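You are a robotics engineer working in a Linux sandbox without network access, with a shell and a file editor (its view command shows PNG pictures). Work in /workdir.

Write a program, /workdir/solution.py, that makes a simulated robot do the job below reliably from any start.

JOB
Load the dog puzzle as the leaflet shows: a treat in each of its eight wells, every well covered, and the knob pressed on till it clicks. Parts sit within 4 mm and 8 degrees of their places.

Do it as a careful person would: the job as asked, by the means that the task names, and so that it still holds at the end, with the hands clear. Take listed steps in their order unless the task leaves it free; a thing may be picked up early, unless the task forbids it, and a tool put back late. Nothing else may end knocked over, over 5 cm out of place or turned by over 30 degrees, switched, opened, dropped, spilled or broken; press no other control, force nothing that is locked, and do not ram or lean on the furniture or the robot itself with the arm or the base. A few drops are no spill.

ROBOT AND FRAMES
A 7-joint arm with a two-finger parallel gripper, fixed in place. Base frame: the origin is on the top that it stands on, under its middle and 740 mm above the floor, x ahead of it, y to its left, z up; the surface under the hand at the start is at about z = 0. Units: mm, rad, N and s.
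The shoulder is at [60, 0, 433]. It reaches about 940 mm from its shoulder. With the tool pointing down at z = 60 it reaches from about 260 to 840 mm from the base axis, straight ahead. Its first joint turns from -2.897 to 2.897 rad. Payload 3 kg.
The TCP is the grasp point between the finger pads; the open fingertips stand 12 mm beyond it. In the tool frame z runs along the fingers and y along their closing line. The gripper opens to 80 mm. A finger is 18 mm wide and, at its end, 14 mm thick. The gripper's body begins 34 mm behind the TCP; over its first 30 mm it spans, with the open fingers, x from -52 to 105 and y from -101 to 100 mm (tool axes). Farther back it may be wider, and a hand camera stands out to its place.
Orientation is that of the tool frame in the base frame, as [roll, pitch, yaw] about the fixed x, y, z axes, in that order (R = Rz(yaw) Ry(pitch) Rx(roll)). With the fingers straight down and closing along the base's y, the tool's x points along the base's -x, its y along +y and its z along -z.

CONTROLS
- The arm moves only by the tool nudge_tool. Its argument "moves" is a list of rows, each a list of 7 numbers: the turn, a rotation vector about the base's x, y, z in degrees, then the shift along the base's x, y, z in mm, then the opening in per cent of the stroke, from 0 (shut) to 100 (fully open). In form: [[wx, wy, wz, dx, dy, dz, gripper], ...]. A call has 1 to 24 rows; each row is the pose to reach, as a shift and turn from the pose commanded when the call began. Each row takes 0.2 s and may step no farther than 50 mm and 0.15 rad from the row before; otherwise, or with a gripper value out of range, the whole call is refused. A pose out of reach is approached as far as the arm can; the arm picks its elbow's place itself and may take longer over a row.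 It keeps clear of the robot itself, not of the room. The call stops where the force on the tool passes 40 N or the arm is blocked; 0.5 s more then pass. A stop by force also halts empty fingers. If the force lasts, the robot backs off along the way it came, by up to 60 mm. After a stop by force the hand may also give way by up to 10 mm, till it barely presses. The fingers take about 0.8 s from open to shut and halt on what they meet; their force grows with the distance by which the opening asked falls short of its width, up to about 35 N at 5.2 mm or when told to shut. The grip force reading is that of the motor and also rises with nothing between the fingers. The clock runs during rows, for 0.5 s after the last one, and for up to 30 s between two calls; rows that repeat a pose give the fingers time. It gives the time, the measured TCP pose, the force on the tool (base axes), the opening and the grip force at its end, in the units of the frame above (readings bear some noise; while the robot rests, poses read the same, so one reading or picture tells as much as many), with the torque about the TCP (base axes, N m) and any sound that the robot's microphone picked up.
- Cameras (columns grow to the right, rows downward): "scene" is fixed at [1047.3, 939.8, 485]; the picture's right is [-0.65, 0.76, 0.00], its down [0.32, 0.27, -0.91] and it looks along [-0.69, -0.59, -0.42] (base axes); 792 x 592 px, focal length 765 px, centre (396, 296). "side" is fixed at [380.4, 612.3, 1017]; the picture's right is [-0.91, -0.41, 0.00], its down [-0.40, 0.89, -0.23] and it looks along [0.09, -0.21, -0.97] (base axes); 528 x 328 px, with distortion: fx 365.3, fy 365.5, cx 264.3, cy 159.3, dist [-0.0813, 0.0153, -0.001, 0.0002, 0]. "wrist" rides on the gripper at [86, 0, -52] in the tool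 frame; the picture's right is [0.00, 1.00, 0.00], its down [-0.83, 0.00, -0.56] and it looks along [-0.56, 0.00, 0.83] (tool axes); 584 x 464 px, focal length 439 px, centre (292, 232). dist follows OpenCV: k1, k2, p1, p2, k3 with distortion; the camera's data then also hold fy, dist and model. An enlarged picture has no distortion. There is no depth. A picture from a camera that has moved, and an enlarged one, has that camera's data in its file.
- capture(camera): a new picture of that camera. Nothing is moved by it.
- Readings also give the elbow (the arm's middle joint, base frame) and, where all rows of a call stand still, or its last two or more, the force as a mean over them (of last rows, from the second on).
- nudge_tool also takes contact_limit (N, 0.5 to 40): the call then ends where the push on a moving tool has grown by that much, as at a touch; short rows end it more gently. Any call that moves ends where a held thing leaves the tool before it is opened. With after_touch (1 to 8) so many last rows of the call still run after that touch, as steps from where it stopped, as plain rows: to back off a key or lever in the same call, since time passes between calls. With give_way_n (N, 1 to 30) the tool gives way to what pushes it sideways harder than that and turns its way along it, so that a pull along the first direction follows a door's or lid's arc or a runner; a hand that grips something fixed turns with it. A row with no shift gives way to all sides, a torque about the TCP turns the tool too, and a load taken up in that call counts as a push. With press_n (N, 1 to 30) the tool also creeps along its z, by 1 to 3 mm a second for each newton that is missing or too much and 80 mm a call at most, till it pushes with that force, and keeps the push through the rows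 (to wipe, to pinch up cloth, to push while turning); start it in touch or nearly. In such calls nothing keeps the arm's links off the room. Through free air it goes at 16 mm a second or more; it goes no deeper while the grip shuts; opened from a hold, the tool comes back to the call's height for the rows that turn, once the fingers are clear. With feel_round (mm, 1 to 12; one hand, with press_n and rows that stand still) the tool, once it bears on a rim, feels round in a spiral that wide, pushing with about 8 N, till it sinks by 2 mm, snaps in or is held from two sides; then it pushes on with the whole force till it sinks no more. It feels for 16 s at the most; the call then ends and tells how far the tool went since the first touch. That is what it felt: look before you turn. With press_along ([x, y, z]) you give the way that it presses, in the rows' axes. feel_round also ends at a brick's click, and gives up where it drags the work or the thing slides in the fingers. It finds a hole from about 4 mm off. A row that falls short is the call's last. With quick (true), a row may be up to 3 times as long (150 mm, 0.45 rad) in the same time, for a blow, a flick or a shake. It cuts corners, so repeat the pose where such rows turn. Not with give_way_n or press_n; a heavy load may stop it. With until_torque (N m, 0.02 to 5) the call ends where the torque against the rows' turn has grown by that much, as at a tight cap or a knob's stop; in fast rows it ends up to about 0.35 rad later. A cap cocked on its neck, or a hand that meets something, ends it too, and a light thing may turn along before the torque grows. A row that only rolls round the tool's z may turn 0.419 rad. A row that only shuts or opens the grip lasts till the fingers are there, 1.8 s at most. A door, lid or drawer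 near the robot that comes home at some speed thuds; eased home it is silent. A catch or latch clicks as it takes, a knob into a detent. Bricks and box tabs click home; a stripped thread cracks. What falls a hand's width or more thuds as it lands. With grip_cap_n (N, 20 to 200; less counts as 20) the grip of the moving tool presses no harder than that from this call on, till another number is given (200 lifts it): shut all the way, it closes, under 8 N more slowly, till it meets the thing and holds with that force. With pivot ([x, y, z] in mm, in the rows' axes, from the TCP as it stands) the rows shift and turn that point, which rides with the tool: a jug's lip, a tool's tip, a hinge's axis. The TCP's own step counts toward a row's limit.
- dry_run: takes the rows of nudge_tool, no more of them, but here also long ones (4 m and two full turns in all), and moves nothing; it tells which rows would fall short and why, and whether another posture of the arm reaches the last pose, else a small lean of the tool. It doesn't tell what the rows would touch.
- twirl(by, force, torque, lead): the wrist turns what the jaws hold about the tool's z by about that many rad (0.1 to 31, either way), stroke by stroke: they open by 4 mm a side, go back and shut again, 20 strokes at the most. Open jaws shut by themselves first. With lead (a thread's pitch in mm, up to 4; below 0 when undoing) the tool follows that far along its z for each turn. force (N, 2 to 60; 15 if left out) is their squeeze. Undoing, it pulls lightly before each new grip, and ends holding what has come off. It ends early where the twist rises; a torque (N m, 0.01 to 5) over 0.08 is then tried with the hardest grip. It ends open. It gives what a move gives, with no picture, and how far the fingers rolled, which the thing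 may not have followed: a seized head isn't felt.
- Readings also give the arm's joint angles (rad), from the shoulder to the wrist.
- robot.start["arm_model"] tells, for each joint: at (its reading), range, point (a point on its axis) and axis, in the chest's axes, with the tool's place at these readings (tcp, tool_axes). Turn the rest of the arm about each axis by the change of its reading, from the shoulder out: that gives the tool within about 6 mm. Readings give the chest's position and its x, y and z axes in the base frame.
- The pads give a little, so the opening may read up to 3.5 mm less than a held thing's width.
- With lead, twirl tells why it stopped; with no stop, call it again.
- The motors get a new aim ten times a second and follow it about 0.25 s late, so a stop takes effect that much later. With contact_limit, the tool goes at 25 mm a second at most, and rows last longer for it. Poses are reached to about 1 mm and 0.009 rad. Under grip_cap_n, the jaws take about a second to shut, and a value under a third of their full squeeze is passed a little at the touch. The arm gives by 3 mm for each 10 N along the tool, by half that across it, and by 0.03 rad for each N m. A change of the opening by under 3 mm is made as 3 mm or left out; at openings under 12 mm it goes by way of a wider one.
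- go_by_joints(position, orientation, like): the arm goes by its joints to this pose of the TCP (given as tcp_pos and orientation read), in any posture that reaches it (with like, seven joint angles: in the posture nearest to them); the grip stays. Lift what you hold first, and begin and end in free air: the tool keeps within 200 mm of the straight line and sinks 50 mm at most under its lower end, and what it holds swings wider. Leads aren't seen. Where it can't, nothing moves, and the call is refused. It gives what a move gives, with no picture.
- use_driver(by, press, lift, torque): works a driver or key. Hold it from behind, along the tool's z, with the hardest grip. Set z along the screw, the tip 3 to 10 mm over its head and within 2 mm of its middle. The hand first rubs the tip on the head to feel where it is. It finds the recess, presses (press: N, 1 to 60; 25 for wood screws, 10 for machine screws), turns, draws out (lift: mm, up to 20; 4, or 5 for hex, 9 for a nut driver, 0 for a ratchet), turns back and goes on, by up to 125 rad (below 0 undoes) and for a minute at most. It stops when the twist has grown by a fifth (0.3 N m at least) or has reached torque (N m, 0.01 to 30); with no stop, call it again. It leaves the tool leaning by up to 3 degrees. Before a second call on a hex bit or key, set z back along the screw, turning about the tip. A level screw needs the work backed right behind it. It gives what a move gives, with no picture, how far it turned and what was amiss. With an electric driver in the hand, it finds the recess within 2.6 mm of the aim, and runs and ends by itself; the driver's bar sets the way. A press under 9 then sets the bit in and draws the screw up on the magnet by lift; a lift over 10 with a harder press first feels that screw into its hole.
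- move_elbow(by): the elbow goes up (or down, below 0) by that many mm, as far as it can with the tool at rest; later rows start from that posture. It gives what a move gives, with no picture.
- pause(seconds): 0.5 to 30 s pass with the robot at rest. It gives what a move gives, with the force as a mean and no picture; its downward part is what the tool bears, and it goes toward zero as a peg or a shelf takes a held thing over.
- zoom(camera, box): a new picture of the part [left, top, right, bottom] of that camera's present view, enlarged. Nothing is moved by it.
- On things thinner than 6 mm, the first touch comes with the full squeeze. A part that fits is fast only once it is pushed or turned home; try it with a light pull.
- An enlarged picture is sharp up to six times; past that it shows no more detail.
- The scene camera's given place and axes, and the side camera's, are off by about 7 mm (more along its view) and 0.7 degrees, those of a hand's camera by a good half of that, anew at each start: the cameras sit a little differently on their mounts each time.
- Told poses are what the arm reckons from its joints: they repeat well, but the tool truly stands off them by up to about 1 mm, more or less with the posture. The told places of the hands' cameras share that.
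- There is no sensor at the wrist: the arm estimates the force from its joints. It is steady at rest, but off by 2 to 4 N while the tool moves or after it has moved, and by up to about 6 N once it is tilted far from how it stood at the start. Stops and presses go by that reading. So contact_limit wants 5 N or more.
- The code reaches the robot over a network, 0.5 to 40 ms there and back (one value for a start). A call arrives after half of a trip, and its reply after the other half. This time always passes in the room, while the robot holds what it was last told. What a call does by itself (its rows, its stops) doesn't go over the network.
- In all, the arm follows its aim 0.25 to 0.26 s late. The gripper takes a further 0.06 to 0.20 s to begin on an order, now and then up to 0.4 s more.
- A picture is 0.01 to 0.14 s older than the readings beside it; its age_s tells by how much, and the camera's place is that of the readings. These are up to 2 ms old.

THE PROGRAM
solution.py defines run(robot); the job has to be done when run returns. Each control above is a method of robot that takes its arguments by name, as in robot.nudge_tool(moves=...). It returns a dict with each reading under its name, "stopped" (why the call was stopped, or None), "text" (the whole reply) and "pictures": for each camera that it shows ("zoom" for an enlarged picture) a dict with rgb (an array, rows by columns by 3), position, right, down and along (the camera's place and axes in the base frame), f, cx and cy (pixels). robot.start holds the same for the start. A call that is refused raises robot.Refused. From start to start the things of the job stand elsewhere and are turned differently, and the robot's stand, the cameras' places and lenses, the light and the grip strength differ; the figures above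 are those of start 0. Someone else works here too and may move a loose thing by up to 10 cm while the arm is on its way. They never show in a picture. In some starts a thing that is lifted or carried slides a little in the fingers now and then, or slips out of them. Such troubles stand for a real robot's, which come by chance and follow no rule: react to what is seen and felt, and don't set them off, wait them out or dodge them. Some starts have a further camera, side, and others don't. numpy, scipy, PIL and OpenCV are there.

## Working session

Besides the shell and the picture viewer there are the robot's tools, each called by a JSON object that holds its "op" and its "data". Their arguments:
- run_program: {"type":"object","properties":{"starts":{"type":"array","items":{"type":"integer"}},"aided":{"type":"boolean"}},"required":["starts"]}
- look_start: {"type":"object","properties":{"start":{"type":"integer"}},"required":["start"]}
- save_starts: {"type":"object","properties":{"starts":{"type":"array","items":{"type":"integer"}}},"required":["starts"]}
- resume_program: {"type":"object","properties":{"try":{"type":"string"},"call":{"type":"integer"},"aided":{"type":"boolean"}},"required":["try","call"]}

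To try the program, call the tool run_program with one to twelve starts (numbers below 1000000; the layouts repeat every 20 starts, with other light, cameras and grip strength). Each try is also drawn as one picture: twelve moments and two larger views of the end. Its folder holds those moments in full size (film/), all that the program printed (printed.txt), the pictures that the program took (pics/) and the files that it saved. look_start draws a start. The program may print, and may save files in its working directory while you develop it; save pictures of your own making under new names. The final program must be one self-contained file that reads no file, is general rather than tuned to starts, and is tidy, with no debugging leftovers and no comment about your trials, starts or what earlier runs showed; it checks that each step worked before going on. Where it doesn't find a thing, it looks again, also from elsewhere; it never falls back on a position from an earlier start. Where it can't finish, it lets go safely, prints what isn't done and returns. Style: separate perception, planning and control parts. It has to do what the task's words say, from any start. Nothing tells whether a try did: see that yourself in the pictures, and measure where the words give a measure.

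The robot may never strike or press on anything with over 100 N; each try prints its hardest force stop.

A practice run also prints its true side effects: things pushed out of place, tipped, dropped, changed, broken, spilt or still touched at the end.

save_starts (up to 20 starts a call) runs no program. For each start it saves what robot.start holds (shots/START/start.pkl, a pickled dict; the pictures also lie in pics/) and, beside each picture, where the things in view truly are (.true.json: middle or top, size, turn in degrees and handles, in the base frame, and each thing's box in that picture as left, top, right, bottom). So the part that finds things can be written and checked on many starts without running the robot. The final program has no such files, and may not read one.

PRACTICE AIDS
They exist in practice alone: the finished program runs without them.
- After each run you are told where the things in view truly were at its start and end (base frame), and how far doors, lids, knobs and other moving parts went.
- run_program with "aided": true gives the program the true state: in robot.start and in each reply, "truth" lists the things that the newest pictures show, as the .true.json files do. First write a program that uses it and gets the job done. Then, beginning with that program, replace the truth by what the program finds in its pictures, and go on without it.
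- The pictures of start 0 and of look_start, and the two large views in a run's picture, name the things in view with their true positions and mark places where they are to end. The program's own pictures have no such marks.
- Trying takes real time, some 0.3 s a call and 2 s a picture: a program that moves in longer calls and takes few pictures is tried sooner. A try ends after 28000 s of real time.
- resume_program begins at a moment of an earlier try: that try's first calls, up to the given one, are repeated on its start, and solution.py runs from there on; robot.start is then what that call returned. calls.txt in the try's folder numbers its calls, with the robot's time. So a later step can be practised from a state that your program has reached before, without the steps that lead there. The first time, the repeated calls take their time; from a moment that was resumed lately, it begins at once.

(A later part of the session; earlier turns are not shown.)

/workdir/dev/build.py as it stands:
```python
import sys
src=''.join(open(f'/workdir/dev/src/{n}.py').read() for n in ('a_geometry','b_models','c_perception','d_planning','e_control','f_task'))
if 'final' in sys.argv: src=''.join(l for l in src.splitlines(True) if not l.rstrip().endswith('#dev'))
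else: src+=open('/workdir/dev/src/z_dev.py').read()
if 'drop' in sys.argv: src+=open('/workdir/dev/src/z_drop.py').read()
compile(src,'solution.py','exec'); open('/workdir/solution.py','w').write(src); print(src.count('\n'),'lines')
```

View /workdir/runs/035_start71/film.png

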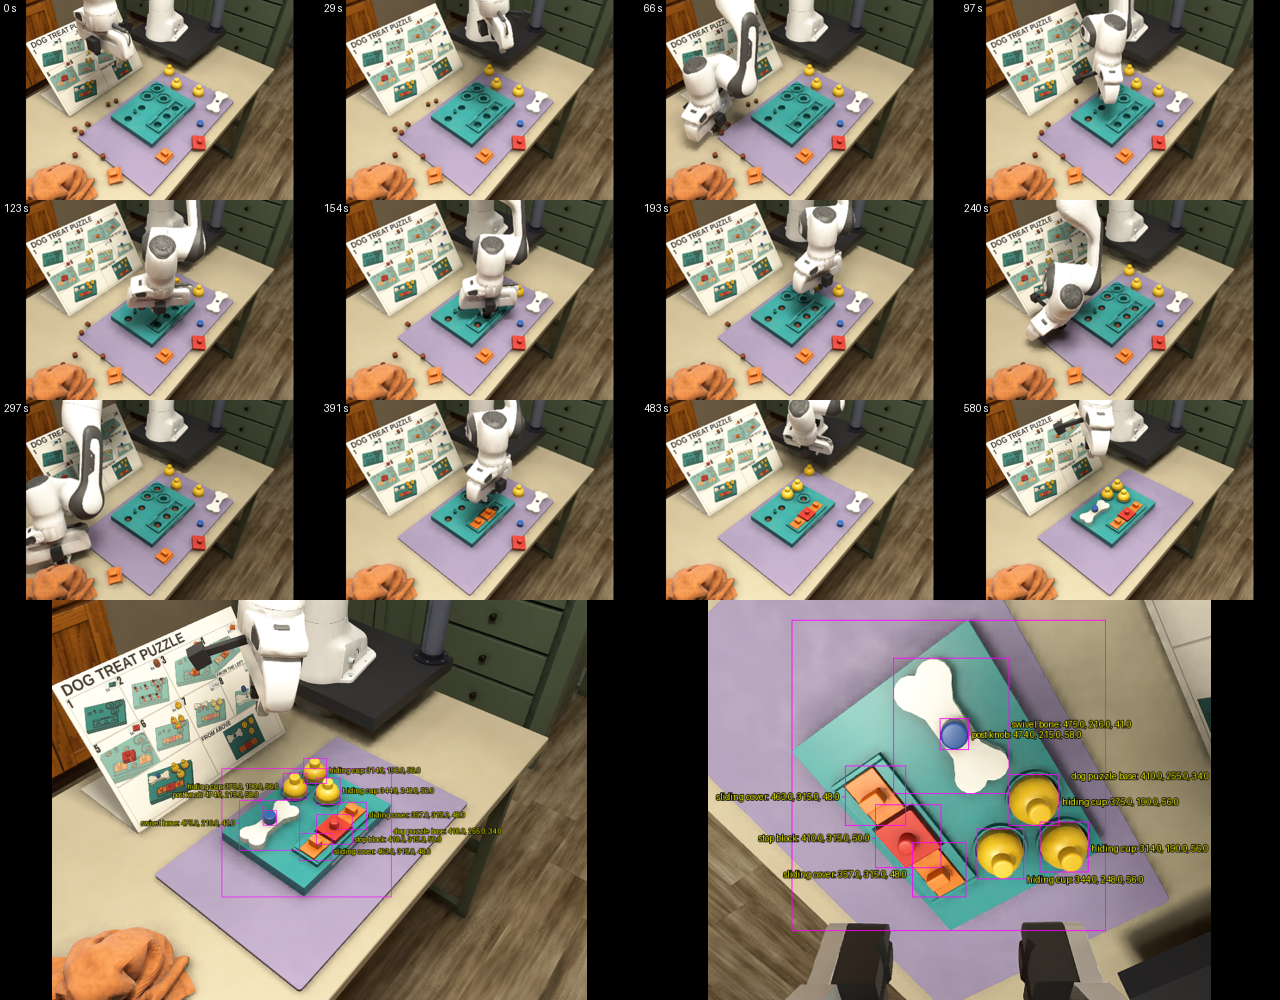

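```bash
cd /workdir; cp -r dev/src dev/src_v7; python3 dev/build.py final; grep -n "note\|#dev\|open(\|pickle\|truth\|traceback\|start [0-9]\|TODO" solution.py; grep -n "print(" solution.py; grep -n "#" solution.py | grep -v "# =====\|# ----" | cut -c1-150; md5sum solution.py; tail -62 solution.py
```

```text
1990 lines
1413:def way_into_open(room, part):
1741:        way = way_into_open(room, part)
1968:                print(f"Looking again: {mishap}.")
1986:        print(f"Stopping: {problem!r}")
1989:    print("Not done: " + ", ".join(place.name for place in undone) if undone
19:# Geometry
140:# Models of the puzzle and of the robot
149:    chroma: tuple = (-1, 9)     # saturation times brightness
155:    headings: tuple             # closing directions in degrees; none if the place is round
157:    floor: float                # the fingertips stay above this height of the part
158:    spare: float = 3.0          # how much higher it can still be held
159:    play: float = 0.0           # how far off the axis it can be held
172:    solids: list                # convex pieces, as vertices
174:    symmetry: float = 0.0       # the least turn about z that changes nothing; 0 if it is round
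175:    likeness: float = 0.0       # the least turn about z that keeps its footprint nearly the same
178:    entry: float = 0.0          # the height over its place at which it is just free of the puzzle
179:    sunk: float = 0.0           # how much of its height the puzzle hides when it is in place
180:    rims: np.ndarray = None     # edges to fit in place of the silhouette
181:    unseen: float = -np.inf     # its outline below this height isn't fitted
210:    score: float = 0.0          # the share of its edges that the pictures bear out
234:# The puzzle's frame lies in its top face, with x to the right and y up as the leaflet draws it.
293:WAIST = 7.5     # all parts are at their widest about this far above their undersides
319:WRIST_RADIUS, WRIST_SIDES = 60.0, (-55.0, 125.0)    # its housing stands out to the arm's left
320:LEAST_BEND = -29.0                          # of the hand against the forearm, in degrees
321:LEAST_STRETCH, MOST_STRETCH = 212.0, 718.0  # from the shoulder to the wrist
354:# Perception
357:PUZZLE_SEEN, PART_SEEN = 0.55, 0.5  # the least scores at which a fit is believed
358:PART_FOUND, PART_CLEAR = 0.62, 0.72  # the same in a search, and the score that ends a search
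552:    offsets: np.ndarray         # pixels, along the normals
553:    strengths: np.ndarray       # from 0 to 1
554:    scale: np.ndarray           # pixels per mm
619:    weights *= min(1.0, 15 / len(weights))  # neighbouring edge points err alike
873:        surface = np.where(surface > broad + 60, broad, surface)    # thin spikes are false matches
1052:# Planning
1055:FINGERS_DOWN = turn("y", 180)   # at roll 0, with the camera on the robot's side of the hand
1057:LOOK_HEIGHT = 80.0              # over a grasp or a place, for the first look at it
1058:RELEASE_GAP = 5.0               # by which each finger opens to let go
1059:DRAG = 40.0                     # how far a hemmed-in part is dragged
1327:        if place.shape is TREAT:        # the fingers can't follow it into the well
1333:            cost += 5                   # it has to be gripped anew for the slide
1471:# Control
1481:    LIGHT_SQUEEZE = 2.8         # the jaws are asked to shut this far into a soft part
1490:        self.held = None        # the part in the fingers, in the tool's frame
1616:# The job
1624:    TRIES = 12                  # for each place
1632:        self.mishaps = 0        # since the last step that went well
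1985:    except Exception as problem:    # whatever went wrong, the hand still has to let go safely
68f5af5b2f7c08e875be7cd782ead317  solution.py
            self.rise(LOOK_HEIGHT)
        self.survey(widely)

    def to_do(self):
        return [place for place in PLACES
                if place not in self.scene.filled or place.shape is KNOB and not self.clicked]

    def advance(self, place):
        """One go at the next place, and a look at the whole puzzle after the last."""
        scene = self.scene
        if place.shape is BONE and self.clicked:
            raise GiveUp("the bone does not sit right, and the knob locks it")
        if place in scene.filled:
            self.press_with_tips(place)
        else:
            self.fill(place)
        if not self.to_do():
            views = self.look_from(puzzle_poses(scene.puzzle))
            scene.follow_puzzle(views)
            scene.check_places(views)
            if self.to_do():
                raise Mishap(f"the {self.to_do()[0].name} does not sit right")

    def load(self):
        self.find_table()
        tries, surveyed = dict.fromkeys(PLACES, 0), False
        while self.to_do():
            place = self.to_do()[0]
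            tries[place] += 1
            if tries[place] > self.TRIES:
                raise GiveUp(f"the {place.name} failed too often")
            try:
                if not surveyed or tries[place] % 4 == 0:
                    self.recover(widely=self.mishaps > 1)
                    surveyed = True
                for place in self.to_do()[:1]:
                    self.advance(place)
                self.mishaps = 0
            except (Mishap, self.robot.Refused) as mishap:
                print(f"Looking again: {mishap}.")
                self.mishaps, surveyed = self.mishaps + 1, False

    def retire(self):
        """Leaves the hand empty and clear of the table."""
        arm = self.arm
        for let_go in (self.set_down, arm.lower_and_release):
            if arm.held is not None:
                with contextlib.suppress(Mishap, self.robot.Refused):
                    let_go()
        arm.follow(rising(arm.aim, shift(z=max(200 - arm.aim[2, 3], 0)) @ arm.aim), 25)


def run(robot):
    job = Job(robot)
    try:
        job.load()
    except Exception as problem:    # whatever went wrong, the hand still has to let go safely
        print(f"Stopping: {problem!r}")
    job.retire()
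    undone = job.to_do() if job.scene else PLACES
    print("Not done: " + ", ".join(place.name for place in undone) if undone
          else "The puzzle is loaded.")
```

{"op": "run_program", "data": {"starts": [80,81,82,83,84,85,86,87,88,89,97]}}

```text
start 80: the program ran to its end; ended at 586 s after 500 calls; force stops 0; side effects: none; picture: runs/036_start80/film.png
truly, at the start (base frame, mm): dog puzzle base middle [410.0, 355.0, 34.0], turned -180.0 degrees; meaty dog treat middle [700.0, 393.0, 8.0], turned -78.0 degrees; meaty dog treat middle [559.0, 230.0, 16.0], turned 13.0 degrees; meaty dog treat middle [520.0, 225.0, 16.0], turned -48.0 degrees; meaty dog treat middle [644.0, 258.0, 16.0], turned -99.0 degrees; meaty dog treat middle [591.0, 448.0, 16.0], turned -171.0 degrees; meaty dog treat middle [610.0, 190.0, 8.0], turned 30.0 degrees; meaty dog treat middle [457.0, 210.0, 8.0], turned 111.0 degrees; meaty dog treat middle [696.0, 286.0, 8.0], turned -86.0 degrees; sliding cover middle [705.0, 507.0, 18.0], turned -60.0 degrees; sliding cover middle [540.0, 508.0, 22.0], turned -180.0 degrees; stop block middle [453.0, 551.0, 24.0], turned -1.0 degrees; hiding cup middle [179.0, 257.0, 30.0], turned -46.0 degrees; hiding cup middle [200.0, 350.0, 30.0], turned -180.0 degrees; hiding cup middle [200.0, 430.0, 30.0], turned -180.0 degrees; swivel bone middle [184.0, 534.0, 15.0], turned 55.0 degrees
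truly, at the end (base frame, mm): dog puzzle base middle [410.0, 355.0, 34.0], turned -180.0 degrees; meaty dog treat middle [436.0, 315.0, 22.0], turned -76.0 degrees; meaty dog treat middle [410.0, 415.0, 22.0], turned 41.0 degrees; meaty dog treat middle [357.0, 415.0, 22.0], turned -23.0 degrees; meaty dog treat middle [462.0, 415.0, 22.0], turned -83.0 degrees; meaty dog treat middle [374.0, 289.0, 22.0], turned -172.0 degrees; meaty dog treat middle [511.0, 316.0, 22.0], turned 57.0 degrees; meaty dog treat middle [313.0, 289.0, 22.0], turned 73.0 degrees; meaty dog treat middle [343.0, 347.0, 22.0], turned 168.0 degrees; sliding cover middle [357.0, 415.0, 48.0], turned 0.0 degrees; sliding cover middle [463.0, 415.0, 48.0], turned -180.0 degrees; stop block middle [411.0, 415.0, 50.0], turned 0.0 degrees; hiding cup middle [374.0, 289.0, 56.0], turned -64.0 degrees; hiding cup middle [313.0, 289.0, 56.0], turned 164.0 degrees; hiding cup middle [344.0, 347.0, 56.0], turned 168.0 degrees; swivel bone middle [475.0, 316.0, 41.0], turned 0.0 degrees
The puzzle is loaded.

start 81: the program ran to its end; ended at 554 s after 475 calls; force stops 0; side effects: none; picture: runs/036_start81/film.png
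truly, at the start (base frame, mm): dog puzzle base middle [355.0, 490.0, 34.0], turned 90.0 degrees; meaty dog treat middle [227.0, 301.0, 16.0], turned 144.0 degrees; meaty dog treat middle [335.0, 193.0, 8.0], turned 176.0 degrees; meaty dog treat middle [221.0, 359.0, 16.0], turned -37.0 degrees; meaty dog treat middle [384.0, 195.0, 8.0], turned 76.0 degrees; meaty dog treat middle [461.0, 197.0, 8.0], turned -68.0 degrees; meaty dog treat middle [519.0, 272.0, 16.0], turned -135.0 degrees; meaty dog treat middle [248.0, 254.0, 16.0], turned 38.0 degrees; meaty dog treat middle [464.0, 283.0, 16.0], turned -58.0 degrees; sliding cover middle [518.0, 204.0, 18.0], turned 72.0 degrees; sliding cover middle [508.0, 360.0, 22.0], turned 90.0 degrees; stop block middle [547.0, 455.0, 24.0], turned -128.0 degrees; hiding cup middle [246.0, 705.0, 30.0], turned 110.0 degrees; hiding cup middle [350.0, 700.0, 30.0], turned 90.0 degrees; hiding cup middle [441.0, 701.0, 30.0], turned -141.0 degrees; swivel bone middle [515.0, 650.0, 15.0], turned 90.0 degrees
truly, at the end (base frame, mm): dog puzzle base middle [355.0, 490.0, 34.0], turned 90.0 degrees; meaty dog treat middle [415.0, 438.0, 22.0], turned -50.0 degrees; meaty dog treat middle [315.0, 463.0, 22.0], turned -36.0 degrees; meaty dog treat middle [289.0, 525.0, 22.0], turned -102.0 degrees; meaty dog treat middle [415.0, 490.0, 22.0], turned 38.0 degrees; meaty dog treat middle [415.0, 543.0, 22.0], turned -30.0 degrees; sliding cover middle [415.0, 437.0, 48.0], turned 90.0 degrees; sliding cover middle [415.0, 543.0, 48.0], turned 90.0 degrees; stop block middle [415.0, 490.0, 50.0], turned -90.0 degrees; hiding cup middle [289.0, 527.0, 56.0], turned 94.0 degrees; hiding cup middle [348.0, 557.0, 56.0],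 turned 90.0 degrees; hiding cup middle [289.0, 588.0, 56.0], turned -127.0 degrees; swivel bone middle [315.0, 426.0, 41.0], turned 90.0 degrees; post knob middle [315.0, 426.0, 58.0], turned 101.0 degrees; prep board middle [390.0, 490.0, 4.0], turned 90.0 degrees; dog puzzle leaflet middle [56.0, 571.0, 133.0], turned 94.0 degrees
The puzzle is loaded.

start 82: the program ran to its end; ended at 535 s after 480 calls; force stops 0; side effects: none; picture: runs/036_start82/film.png
truly, at the start (base frame, mm): dog puzzle base middle [460.0, 305.0, 34.0], turned 180.0 degrees; meaty dog treat middle [692.0, 143.0, 8.0], turned -167.0 degrees; meaty dog treat middle [539.0, 436.0, 16.0], turned -54.0 degrees; meaty dog treat middle [636.0, 392.0, 16.0], turned -67.0 degrees; meaty dog treat middle [686.0, 436.0, 16.0], turned -55.0 degrees; meaty dog treat middle [655.0, 274.0, 16.0], turned -78.0 degrees; meaty dog treat middle [763.0, 284.0, 8.0], turned -102.0 degrees; meaty dog treat middle [626.0, 210.0, 16.0], turned 163.0 degrees; meaty dog treat middle [650.0, 428.0, 16.0], turned -1.0 degrees; sliding cover middle [776.0, 448.0, 14.0], turned -180.0 degrees; sliding cover middle [590.0, 458.0, 22.0], turned 180.0 degrees; stop block middle [511.0, 516.0, 23.0], turned 46.0 degrees; hiding cup middle [250.0, 220.0, 30.0], turned 180.0 degrees; hiding cup middle [250.0, 300.0, 30.0], turned 180.0 degrees; hiding cup middle [250.0, 380.0, 30.0], turned 180.0 degrees; swivel bone middle [278.0, 477.0, 15.0], turned 24.0 degrees
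truly, at the end (base frame, mm): dog puzzle base middle [460.0, 305.0, 34.0], turned -180.0 degrees; meaty dog treat middle [512.0, 365.0, 22.0], turned -134.0 degrees; meaty dog treat middle [363.0, 239.0, 22.0], turned -62.0 degrees; meaty dog treat middle [424.0, 239.0, 22.0], turned -62.0 degrees; meaty dog treat middle [561.0, 265.0, 22.0], turned -39.0 degrees; meaty dog treat middle [460.0, 365.0, 22.0], turned -65.0 degrees; meaty dog treat middle [393.0, 296.0, 22.0], turned -92.0 degrees; meaty dog treat middle [407.0, 365.0, 22.0], turned -171.0 degrees; meaty dog treat middle [487.0, 265.0, 22.0], turned 20.0 degrees; sliding cover middle [407.0, 365.0, 48.0], turned 180.0 degrees; sliding cover middle [513.0, 365.0, 48.0], turned 180.0 degrees; stop block middle [460.0, 365.0, 50.0], turned 0.0 degrees; hiding cup middle [424.0, 239.0, 56.0], turned 163.0 degrees; hiding cup middle [364.0, 239.0, 56.0], turned 166.0 degrees; hiding cup middle [394.0, 297.0, 56.0], turned 153.0 degrees; swivel bone middle [525.0, 266.0, 41.0], turned 0.0 degrees
The puzzle is loaded.

start 83: the program ran to its end; ended at 642 s after 536 calls; force stops 0; side effects: none; picture: runs/036_start83/film.png
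truly, at the start (base frame, mm): dog puzzle base middle [460.0, 205.0, 34.0], turned -180.0 degrees; meaty dog treat middle [788.0, 377.0, 8.0], turned -174.0 degrees; meaty dog treat middle [689.0, 277.0, 16.0], turned 19.0 degrees; meaty dog treat middle [579.0, 389.0, 16.0], turned -65.0 degrees; meaty dog treat middle [804.0, 106.0, 8.0], turned 101.0 degrees; meaty dog treat middle [742.0, 251.0, 8.0], turned 88.0 degrees; meaty dog treat middle [632.0, 143.0, 16.0], turned 108.0 degrees; meaty dog treat middle [623.0, 277.0, 16.0], turned -90.0 degrees; meaty dog treat middle [687.0, 137.0, 16.0], turned 22.0 degrees; sliding cover middle [675.0, 358.0, 22.0], turned -180.0 degrees; sliding cover middle [674.0, 53.0, 19.0], turned -81.0 degrees; stop block middle [499.0, 385.0, 24.0], turned 59.0 degrees; hiding cup middle [250.0, 120.0, 30.0], turned -180.0 degrees; hiding cup middle [250.0, 200.0, 30.0], turned -180.0 degrees; hiding cup middle [259.0, 269.0, 30.0], turned -121.0 degrees; swivel bone middle [300.0, 365.0, 15.0], turned -180.0 degrees
truly, at the end (base frame, mm): dog puzzle base middle [460.0, 205.0, 34.0], turned -180.0 degrees; meaty dog treat middle [363.0, 140.0, 22.0], turned -127.0 degrees; meaty dog treat middle [486.0, 166.0, 22.0], turned 14.0 degrees; meaty dog treat middle [512.0, 265.0, 22.0], turned -78.0 degrees; meaty dog treat middle [561.0, 166.0, 22.0], turned 87.0 degrees; meaty dog treat middle [394.0, 197.0, 22.0], turned 4.0 degrees; meaty dog treat middle [423.0, 140.0, 22.0], turned 119.0 degrees; meaty dog treat middle [407.0, 265.0, 22.0], turned -82.0 degrees; meaty dog treat middle [460.0, 265.0, 22.0], turned 49.0 degrees; sliding cover middle [513.0, 265.0, 48.0], turned -180.0 degrees; sliding cover middle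 [407.0, 265.0, 48.0], turned 0.0 degrees; stop block middle [460.0, 265.0, 50.0], turned 0.0 degrees; hiding cup middle [425.0, 140.0, 56.0], turned 165.0 degrees; hiding cup middle [364.0, 140.0, 56.0], turned 164.0 degrees; hiding cup middle [394.0, 198.0, 56.0], turned -139.0 degrees; swivel bone middle [524.0, 166.0, 41.0], turned 180.0 degrees
Looking again: the bone slipped out.
The puzzle is loaded.

start 84: the program ran to its end; ended at 620 s after 521 calls; force stops 0; side effects: none; picture: runs/036_start84/film.png
truly, at the start (base frame, mm): dog puzzle base middle [410.0, 255.0, 34.0], turned -180.0 degrees; meaty dog treat middle [719.0, 162.0, 8.0], turned -16.0 degrees; meaty dog treat middle [586.0, 97.0, 8.0], turned -147.0 degrees; meaty dog treat middle [684.0, 343.0, 8.0], turned -14.0 degrees; meaty dog treat middle [729.0, 319.0, 8.0], turned 102.0 degrees; meaty dog treat middle [533.0, 110.0, 9.0], turned -1.0 degrees; meaty dog treat middle [759.0, 355.0, 8.0], turned 178.0 degrees; meaty dog treat middle [587.0, 179.0, 16.0], turned 76.0 degrees; meaty dog treat middle [575.0, 262.0, 16.0], turned -17.0 degrees; sliding cover middle [656.0, 163.0, 22.0], turned 133.0 degrees; sliding cover middle [464.0, 107.0, 19.0], turned -22.0 degrees; stop block middle [450.0, 412.0, 24.0], turned -180.0 degrees; hiding cup middle [217.0, 151.0, 30.0], turned 101.0 degrees; hiding cup middle [200.0, 250.0, 30.0], turned -180.0 degrees; hiding cup middle [200.0, 330.0, 30.0], turned -180.0 degrees; swivel bone middle [201.0, 440.0, 15.0], turned -179.0 degrees
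truly, at the end (base frame, mm): dog puzzle base middle [410.0, 255.0, 34.0], turned -180.0 degrees; meaty dog treat middle [511.0, 215.0, 22.0], turned -20.0 degrees; meaty dog treat middle [462.0, 315.0, 22.0], turned -89.0 degrees; meaty dog treat middle [438.0, 215.0, 22.0], turned -16.0 degrees; meaty dog treat middle [374.0, 189.0, 22.0], turned 106.0 degrees; meaty dog treat middle [344.0, 248.0, 22.0], turned 40.0 degrees; meaty dog treat middle [313.0, 189.0, 22.0], turned -130.0 degrees; meaty dog treat middle [409.0, 315.0, 22.0], turned 99.0 degrees; meaty dog treat middle [357.0, 315.0, 22.0], turned -1.0 degrees; sliding cover middle [463.0, 316.0, 48.0], turned -180.0 degrees; sliding cover middle [357.0, 315.0, 48.0], turned 0.0 degrees; stop block middle [410.0, 315.0, 50.0], turned -180.0 degrees; hiding cup middle [344.0, 248.0, 56.0], turned 114.0 degrees; hiding cup middle [375.0, 190.0, 56.0], turned 152.0 degrees; hiding cup middle [313.0, 189.0, 56.0], turned 150.0 degrees; swivel bone middle [474.0, 215.0, 41.0], turned -180.0 degrees
The puzzle is loaded.

start 85: the program ran to its end; ended at 541 s after 474 calls; force stops 0; side effects: none; picture: runs/036_start85/film.png
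truly, at the start (base frame, mm): dog puzzle base middle [401.0, 166.0, 34.0], turned 85.0 degrees; meaty dog treat middle [708.0, 189.0, 8.0], turned 168.0 degrees; meaty dog treat middle [648.0, 131.0, 16.0], turned 114.0 degrees; meaty dog treat middle [626.0, 47.0, 8.0], turned 53.0 degrees; meaty dog treat middle [626.0, 94.0, 16.0], turned 22.0 degrees; meaty dog treat middle [716.0, 274.0, 8.0], turned 98.0 degrees; meaty dog treat middle [538.0, 61.0, 9.0], turned 163.0 degrees; meaty dog treat middle [586.0, 89.0, 16.0], turned 73.0 degrees; meaty dog treat middle [708.0, 337.0, 8.0], turned -122.0 degrees; sliding cover middle [559.0, 279.0, 22.0], turned 86.0 degrees; sliding cover middle [540.0, 358.0, 22.0], turned -180.0 degrees; stop block middle [450.0, 362.0, 24.0], turned -180.0 degrees; hiding cup middle [222.0, 106.0, 30.0], turned -30.0 degrees; hiding cup middle [200.0, 200.0, 30.0], turned -180.0 degrees; hiding cup middle [200.0, 280.0, 30.0], turned -180.0 degrees; swivel bone middle [263.0, 384.0, 15.0], turned -148.0 degrees
truly, at the end (base frame, mm): dog puzzle base middle [401.0, 166.0, 34.0], turned 85.0 degrees; meaty dog treat middle [456.0, 108.0, 22.0], turned 161.0 degrees; meaty dog treat middle [398.0, 233.0, 22.0], turned 138.0 degrees; meaty dog treat middle [461.0, 161.0, 22.0], turned 65.0 degrees; meaty dog treat middle [465.0, 214.0, 22.0], turned 41.0 degrees; meaty dog treat middle [353.0, 69.0, 22.0], turned 51.0 degrees; meaty dog treat middle [343.0, 268.0, 22.0], turned 164.0 degrees; meaty dog treat middle [338.0, 207.0, 22.0], turned 93.0 degrees; meaty dog treat middle [359.0, 142.0, 22.0], turned -52.0 degrees; sliding cover middle [466.0, 214.0, 48.0], turned 85.0 degrees; sliding cover middle [456.0, 108.0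, 47.0], turned 85.0 degrees; stop block middle [460.0, 161.0, 50.0], turned -95.0 degrees; hiding cup middle [399.0, 234.0, 56.0], turned -33.0 degrees; hiding cup middle [344.0, 269.0, 56.0], turned 159.0 degrees; hiding cup middle [338.0, 208.0, 56.0], turned 147.0 degrees; swivel bone middle [356.0, 106.0, 41.0], turned -95.0 degrees
The puzzle is loaded.

start 86: the program ran to its end; ended at 603 s after 512 calls; force stops 0; side effects: none; picture: runs/036_start86/film.png
truly, at the start (base frame, mm): dog puzzle base middle [458.0, 166.0, 33.0], turned 93.0 degrees; meaty dog treat middle [692.0, 109.0, 16.0], turned 55.0 degrees; meaty dog treat middle [708.0, 388.0, 16.0], turned 19.0 degrees; meaty dog treat middle [746.0, 221.0, 8.0], turned -161.0 degrees; meaty dog treat middle [699.0, 156.0, 16.0], turned -138.0 degrees; meaty dog treat middle [689.0, 38.0, 8.0], turned 152.0 degrees; meaty dog treat middle [653.0, 382.0, 16.0], turned 148.0 degrees; meaty dog treat middle [793.0, 276.0, 8.0], turned -125.0 degrees; meaty dog treat middle [692.0, 196.0, 16.0], turned 179.0 degrees; sliding cover middle [798.0, 375.0, 14.0], turned 160.0 degrees; sliding cover middle [612.0, 127.0, 22.0], turned 80.0 degrees; stop block middle [479.0, 365.0, 24.0], turned -143.0 degrees; hiding cup middle [268.0, 135.0, 30.0], turned -40.0 degrees; hiding cup middle [270.0, 209.0, 30.0], turned -9.0 degrees; hiding cup middle [250.0, 280.0, 30.0], turned -180.0 degrees; swivel bone middle [286.0, 377.0, 15.0], turned -5.0 degrees
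truly, at the end (base frame, mm): dog puzzle base middle [458.0, 166.0, 33.0], turned 93.0 degrees; meaty dog treat middle [516.0, 221.0, 22.0], turned 71.0 degrees; meaty dog treat middle [521.0, 116.0, 20.0], turned 1.0 degrees; meaty dog treat middle [424.0, 62.0, 20.0], turned -118.0 degrees; meaty dog treat middle [388.0, 259.0, 22.0], turned -109.0 degrees; meaty dog treat middle [420.0, 137.0, 21.0], turned 166.0 degrees; meaty dog treat middle [518.0, 169.0, 21.0], turned 128.0 degrees; meaty dog treat middle [447.0, 232.0, 22.0], turned -94.0 degrees; meaty dog treat middle [391.0, 198.0, 21.0], turned -167.0 degrees; sliding cover middle [516.0, 221.0, 47.0], turned 92.0 degrees; sliding cover middle [521.0, 115.0, 46.0], turned 93.0 degrees; stop block middle [519.0, 168.0, 49.0], turned -87.0 degrees; hiding cup middle [391.0, 198.0, 55.0], turned -38.0 degrees; hiding cup middle [447.0, 232.0, 56.0], turned -22.0 degrees; hiding cup middle [388.0, 259.0, 56.0], turned 167.0 degrees; swivel bone middle [422.0, 100.0, 39.0], turned -87.0 degrees
Looking again: the bone slipped out.
The puzzle is loaded.

start 87: the program ran to its end; ended at 553 s after 478 calls; force stops 0; side effects: none; picture: runs/036_start87/film.png
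truly, at the start (base frame, mm): dog puzzle base middle [355.0, 490.0, 34.0], turned 90.0 degrees; meaty dog treat middle [236.0, 255.0, 16.0], turned -122.0 degrees; meaty dog treat middle [457.0, 326.0, 16.0], turned 85.0 degrees; meaty dog treat middle [193.0, 209.0, 8.0], turned 87.0 degrees; meaty dog treat middle [358.0, 177.0, 8.0], turned 86.0 degrees; meaty dog treat middle [475.0, 292.0, 16.0], turned -1.0 degrees; meaty dog treat middle [202.0, 168.0, 8.0], turned -20.0 degrees; meaty dog treat middle [350.0, 323.0, 16.0], turned 26.0 degrees; meaty dog treat middle [304.0, 195.0, 8.0], turned 149.0 degrees; sliding cover middle [483.0, 209.0, 19.0], turned -133.0 degrees; sliding cover middle [532.0, 383.0, 22.0], turned -164.0 degrees; stop block middle [544.0, 476.0, 24.0], turned 146.0 degrees; hiding cup middle [270.0, 700.0, 30.0], turned 90.0 degrees; hiding cup middle [350.0, 700.0, 30.0], turned 90.0 degrees; hiding cup middle [437.0, 720.0, 30.0], turned -40.0 degrees; swivel bone middle [515.0, 650.0, 15.0], turned 90.0 degrees
truly, at the end (base frame, mm): dog puzzle base middle [355.0, 490.0, 34.0], turned 90.0 degrees; meaty dog treat middle [315.0, 463.0, 22.0], turned -118.0 degrees; meaty dog treat middle [415.0, 438.0, 22.0], turned 91.0 degrees; meaty dog treat middle [289.0, 526.0, 22.0], turned 97.0 degrees; meaty dog treat middle [347.0, 556.0, 22.0], turned 58.0 degrees; meaty dog treat middle [415.0, 490.0, 22.0], turned 16.0 degrees; meaty dog treat middle [289.0, 589.0, 22.0], turned 7.0 degrees; meaty dog treat middle [415.0, 542.0, 22.0], turned 38.0 degrees; meaty dog treat middle [315.0, 389.0, 22.0], turned 131.0 degrees; sliding cover middle [416.0, 543.0, 48.0], turned 90.0 degrees; sliding cover middle [415.0, 437.0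, 48.0], turned -91.0 degrees; stop block middle [416.0, 491.0, 50.0], turned -90.0 degrees; hiding cup middle [289.0, 588.0, 56.0], turned 79.0 degrees; hiding cup middle [290.0, 528.0, 56.0], turned 93.0 degrees; hiding cup middle [347.0, 557.0, 56.0], turned -42.0 degrees; swivel bone middle [315.0, 427.0, 41.0], turned 90.0 degrees
The puzzle is loaded.

start 88: the program ran to its end; ended at 543 s after 472 calls; force stops 0; side effects: none; picture: runs/036_start88/film.png
truly, at the start (base frame, mm): dog puzzle base middle [410.0, 355.0, 34.0], turned -180.0 degrees; meaty dog treat middle [513.0, 490.0, 16.0], turned 158.0 degrees; meaty dog treat middle [498.0, 228.0, 16.0], turned -134.0 degrees; meaty dog treat middle [475.0, 492.0, 16.0], turned -49.0 degrees; meaty dog treat middle [592.0, 226.0, 16.0], turned -162.0 degrees; meaty dog treat middle [710.0, 364.0, 8.0], turned 38.0 degrees; meaty dog treat middle [648.0, 268.0, 16.0], turned 34.0 degrees; meaty dog treat middle [657.0, 231.0, 16.0], turned 35.0 degrees; meaty dog treat middle [558.0, 188.0, 8.0], turned -38.0 degrees; sliding cover middle [728.0, 443.0, 14.0], turned 73.0 degrees; sliding cover middle [632.0, 535.0, 22.0], turned 106.0 degrees; stop block middle [424.0, 573.0, 22.0], turned 107.0 degrees; hiding cup middle [221.0, 248.0, 30.0], turned -98.0 degrees; hiding cup middle [200.0, 350.0, 30.0], turned -180.0 degrees; hiding cup middle [182.0, 523.0, 30.0], turned 139.0 degrees; swivel bone middle [316.0, 538.0, 15.0], turned -41.0 degrees
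truly, at the end (base frame, mm): dog puzzle base middle [410.0, 355.0, 34.0], turned -180.0 degrees; meaty dog treat middle [374.0, 289.0, 22.0], turned 157.0 degrees; meaty dog treat middle [511.0, 315.0, 22.0], turned -108.0 degrees; meaty dog treat middle [357.0, 414.0, 22.0], turned -48.0 degrees; meaty dog treat middle [437.0, 315.0, 22.0], turned -149.0 degrees; meaty dog treat middle [344.0, 346.0, 22.0], turned 68.0 degrees; meaty dog treat middle [463.0, 415.0, 22.0], turned 52.0 degrees; meaty dog treat middle [409.0, 415.0, 22.0], turned 68.0 degrees; meaty dog treat middle [312.0, 289.0, 22.0], turned 21.0 degrees; sliding cover middle [357.0, 415.0, 48.0], turned 0.0 degrees; sliding cover middle [463.0, 415.0, 48.0], turned -180.0 degrees; stop block middle [411.0, 415.0, 50.0], turned -180.0 degrees; hiding cup middle [374.0, 289.0, 56.0], turned -113.0 degrees; hiding cup middle [312.0, 289.0, 56.0], turned 166.0 degrees; hiding cup middle [343.0, 348.0, 56.0], turned 108.0 degrees; swivel bone middle [473.0, 316.0, 41.0], turned 0.0 degrees
The puzzle is loaded.

start 89: the program ran to its end; ended at 587 s after 495 calls; force stops 0; side effects: none; picture: runs/036_start89/film.png
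truly, at the start (base frame, mm): dog puzzle base middle [454.0, 209.0, 34.0], turned -168.0 degrees; meaty dog treat middle [559.0, 429.0, 16.0], turned 6.0 degrees; meaty dog treat middle [795.0, 157.0, 8.0], turned 39.0 degrees; meaty dog treat middle [756.0, 204.0, 8.0], turned 102.0 degrees; meaty dog treat middle [764.0, 241.0, 8.0], turned -114.0 degrees; meaty dog treat middle [701.0, 99.0, 9.0], turned 0.0 degrees; meaty dog treat middle [797.0, 348.0, 8.0], turned -13.0 degrees; meaty dog treat middle [575.0, 368.0, 16.0], turned -124.0 degrees; meaty dog treat middle [757.0, 295.0, 8.0], turned -46.0 degrees; sliding cover middle [684.0, 214.0, 22.0], turned -52.0 degrees; sliding cover middle [755.0, 410.0, 18.0], turned -22.0 degrees; stop block middle [500.0, 412.0, 24.0], turned -180.0 degrees; hiding cup middle [250.0, 170.0, 30.0], turned -180.0 degrees; hiding cup middle [250.0, 250.0, 30.0], turned -180.0 degrees; hiding cup middle [250.0, 330.0, 30.0], turned -180.0 degrees; swivel bone middle [300.0, 415.0, 15.0], turned -180.0 degrees
truly, at the end (base frame, mm): dog puzzle base middle [454.0, 209.0, 34.0], turned -168.0 degrees; meaty dog treat middle [390.0, 256.0, 22.0], turned 10.0 degrees; meaty dog treat middle [492.0, 279.0, 22.0], turned 64.0 degrees; meaty dog treat middle [490.0, 176.0, 22.0], turned 113.0 degrees; meaty dog treat middle [441.0, 268.0, 22.0], turned -94.0 degrees; meaty dog treat middle [390.0, 189.0, 22.0], turned -40.0 degrees; meaty dog treat middle [373.0, 124.0, 22.0], turned -165.0 degrees; meaty dog treat middle [433.0, 137.0, 22.0], turned -138.0 degrees; meaty dog treat middle [561.0, 192.0, 22.0], turned -47.0 degrees; sliding cover middle [493.0, 279.0, 48.0], turned 12.0 degrees; sliding cover middle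 [390.0, 256.0, 48.0], turned 13.0 degrees; stop block middle [442.0, 267.0, 50.0], turned -168.0 degrees; hiding cup middle [434.0, 137.0, 56.0], turned 164.0 degrees; hiding cup middle [374.0, 125.0, 56.0], turned 147.0 degrees; hiding cup middle [391.0, 188.0, 56.0], turned 149.0 degrees; swivel bone middle [526.0, 184.0, 41.0], turned 12.0 degrees
The puzzle is loaded.

start 97: the program ran to its end; ended at 534 s after 470 calls; force stops 0; side effects: none; picture: runs/036_start97/film.png
truly, at the start (base frame, mm): dog puzzle base middle [460.0, 305.0, 34.0], turned 180.0 degrees; meaty dog treat middle [721.0, 370.0, 16.0], turned 56.0 degrees; meaty dog treat middle [619.0, 148.0, 8.0], turned 84.0 degrees; meaty dog treat middle [813.0, 170.0, 8.0], turned 150.0 degrees; meaty dog treat middle [640.0, 243.0, 16.0], turned 29.0 degrees; meaty dog treat middle [762.0, 204.0, 8.0], turned -131.0 degrees; meaty dog treat middle [620.0, 401.0, 16.0], turned 177.0 degrees; meaty dog treat middle [752.0, 328.0, 8.0], turned 129.0 degrees; meaty dog treat middle [659.0, 282.0, 16.0], turned 141.0 degrees; sliding cover middle [745.0, 433.0, 18.0], turned -58.0 degrees; sliding cover middle [692.0, 173.0, 22.0], turned -5.0 degrees; stop block middle [565.0, 519.0, 22.0], turned 177.0 degrees; hiding cup middle [250.0, 220.0, 30.0], turned 180.0 degrees; hiding cup middle [283.0, 310.0, 30.0], turned 112.0 degrees; hiding cup middle [250.0, 380.0, 30.0], turned 180.0 degrees; swivel bone middle [229.0, 460.0, 15.0], turned -163.0 degrees
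truly, at the end (base frame, mm): dog puzzle base middle [460.0, 305.0, 34.0], turned -180.0 degrees; meaty dog treat middle [460.0, 365.0, 22.0], turned 72.0 degrees; meaty dog treat middle [393.0, 297.0, 22.0], turned 140.0 degrees; meaty dog treat middle [513.0, 365.0, 22.0], turned 164.0 degrees; meaty dog treat middle [407.0, 365.0, 22.0], turned 59.0 degrees; meaty dog treat middle [562.0, 265.0, 22.0], turned -149.0 degrees; meaty dog treat middle [364.0, 239.0, 22.0], turned -180.0 degrees; meaty dog treat middle [487.0, 265.0, 22.0], turned 160.0 degrees; meaty dog treat middle [424.0, 239.0, 22.0], turned 147.0 degrees; sliding cover middle [407.0, 366.0, 48.0], turned 0.0 degrees; sliding cover middle [513.0, 366.0, 48.0], turned 0.0 degrees; stop block middle [461.0, 365.0, 50.0], turned -180.0 degrees; hiding cup middle [424.0, 239.0, 56.0], turned 166.0 degrees; hiding cup middle [393.0, 297.0, 56.0], turned 94.0 degrees; hiding cup middle [363.0, 239.0, 56.0], turned 153.0 degrees; swivel bone middle [524.0, 266.0, 41.0], turned 180.0 degrees
The puzzle is loaded.
```

```bash
cd /workdir; ls runs/036_start81/pics | tail -4; ls runs/036_start81/pics | wc -l; ls runs/036_start81/film; python3 - <<'EOF'
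import glob,cv2,numpy as np
tiles=[]
for d in sorted(glob.glob('/workdir/runs/036_*')):
    f=sorted(glob.glob(d+'/pics/*wrist*.png'))[-1]
    im=cv2.resize(cv2.imread(f)[50:414,92:492],(400,364)); cv2.putText(im,d[-2:],(5,25),0,.8,(0,0,255),2); tiles.append(im)
tiles.append(np.zeros_like(tiles[0]))
cv2.imwrite('/workdir/dev/ends036.png',np.vstack([np.hstack(tiles[i:i+4]) for i in (0,4,8)]))
fs=sorted(glob.glob('/workdir/runs/036_start81/pics/*wrist*.png'))
pick=fs[len(fs)*50//100:len(fs)*74//100:2][:12]
t=[cv2.resize(cv2.imread(f),(400,318)) for f in pick]; t+=[np.zeros_like(t[0])]*(12-len(t))
cv2.imwrite('/workdir/dev/mid81.png',np.vstack([np.hstack(t[i:i+4]) for i in (0,4,8)]))
EOF
```

```text
516_wrist.json
516_wrist.png
519_wrist.json
519_wrist.png
202
00_0s.png
01_25s.png
02_64s.png
03_87s.png
04_115s.png
05_144s.png
06_192s.png
07_241s.png
08_303s.png
09_376s.png
10_465s.png
11_554s.png
```

View /workdir/dev/ends036.png

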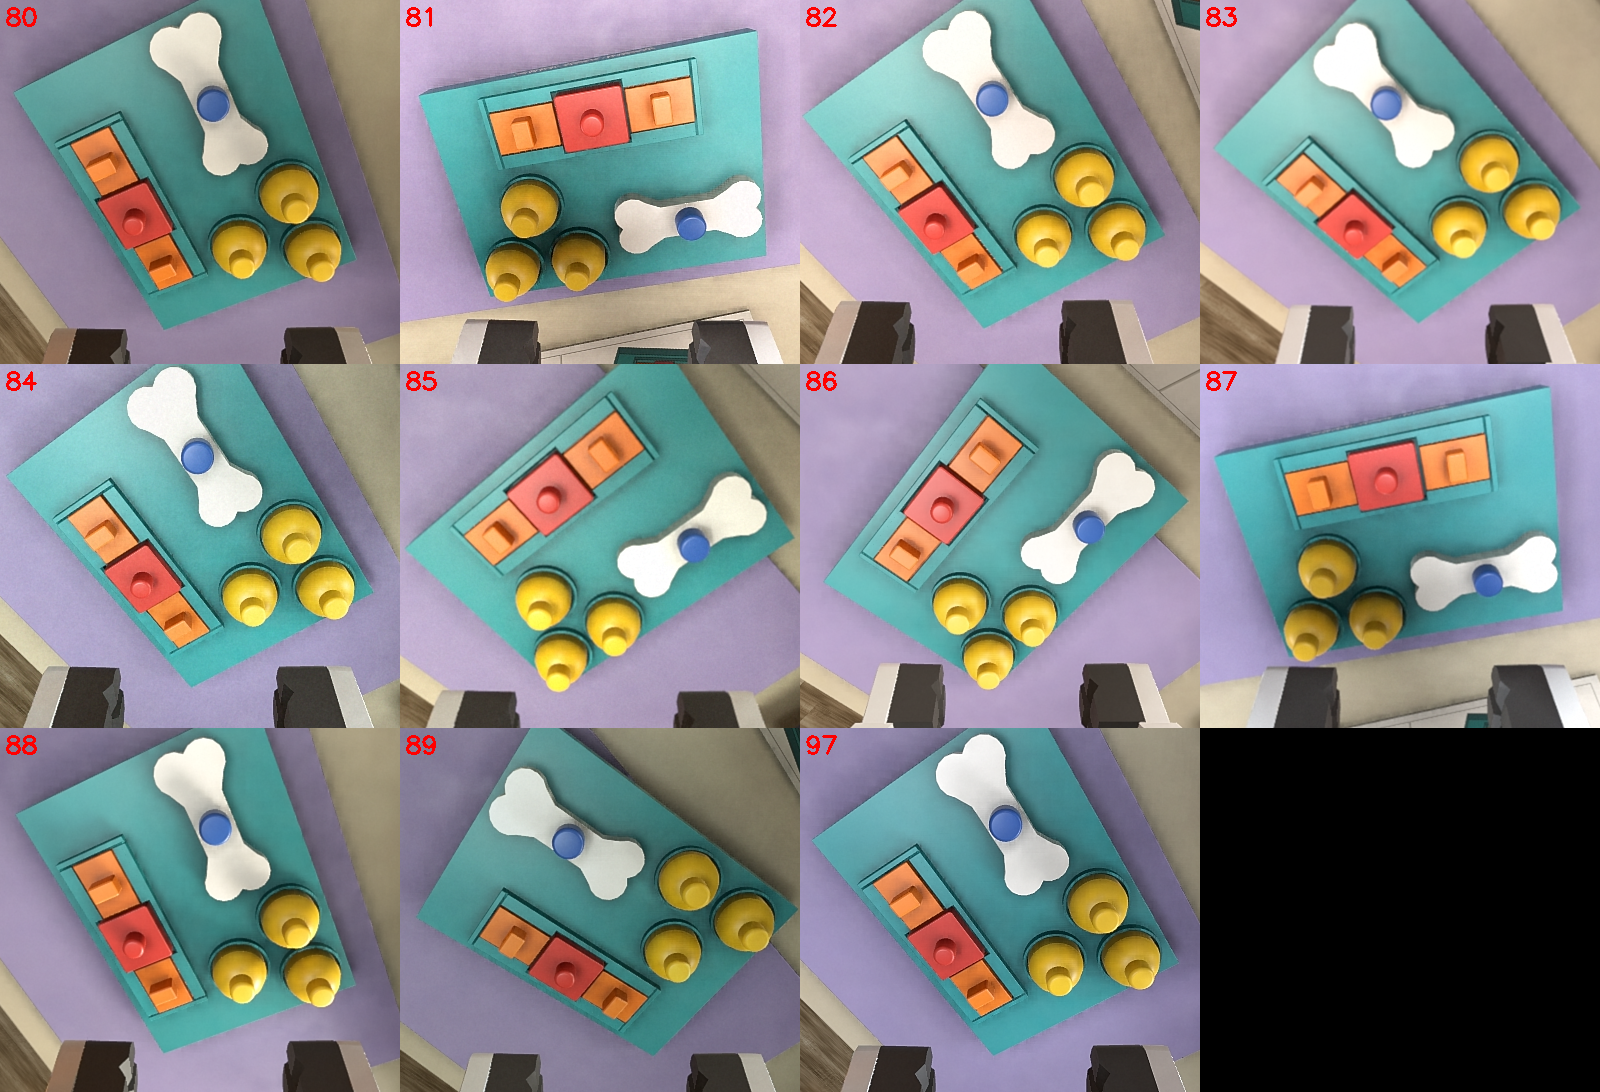

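View /workdir/dev/mid81.png

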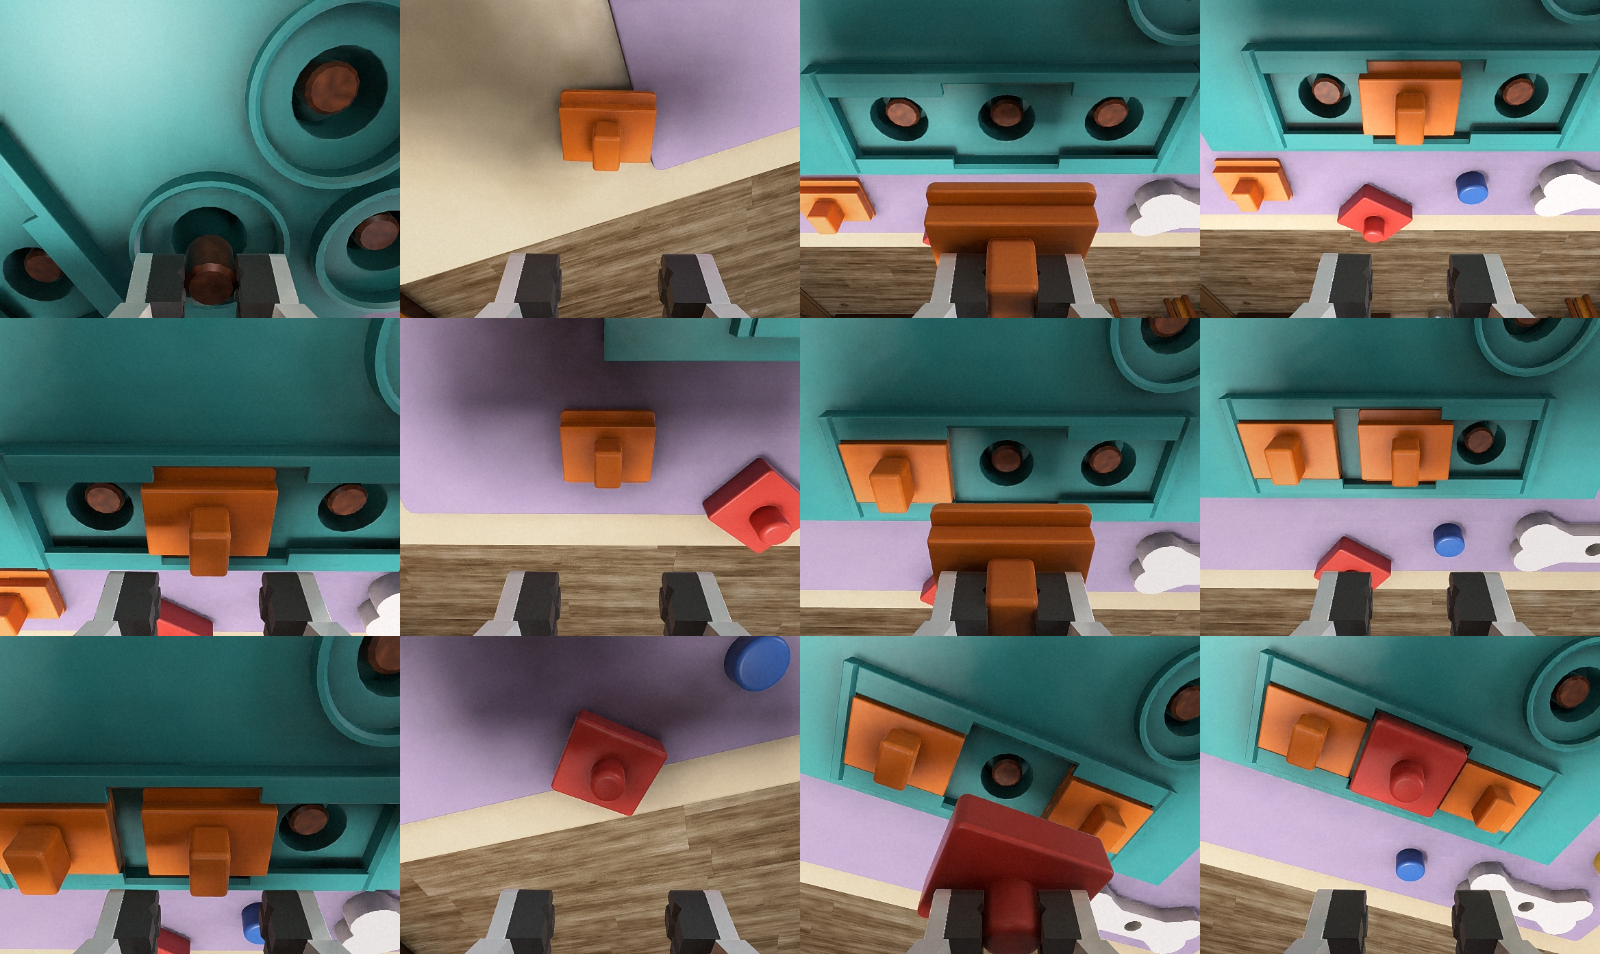

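```bash
cd /workdir; python3 - <<'EOF'
import glob,cv2,numpy as np
fs=sorted(glob.glob('/workdir/runs/036_start81/pics/*wrist*.png'))
cv2.imwrite('/workdir/dev/bone81.png',np.hstack([cv2.resize(cv2.imread(f),(400,318)) for f in fs[-12:-8]]))
EOF
md5sum solution.py
```

```text
68f5af5b2f7c08e875be7cd782ead317  solution.py
```

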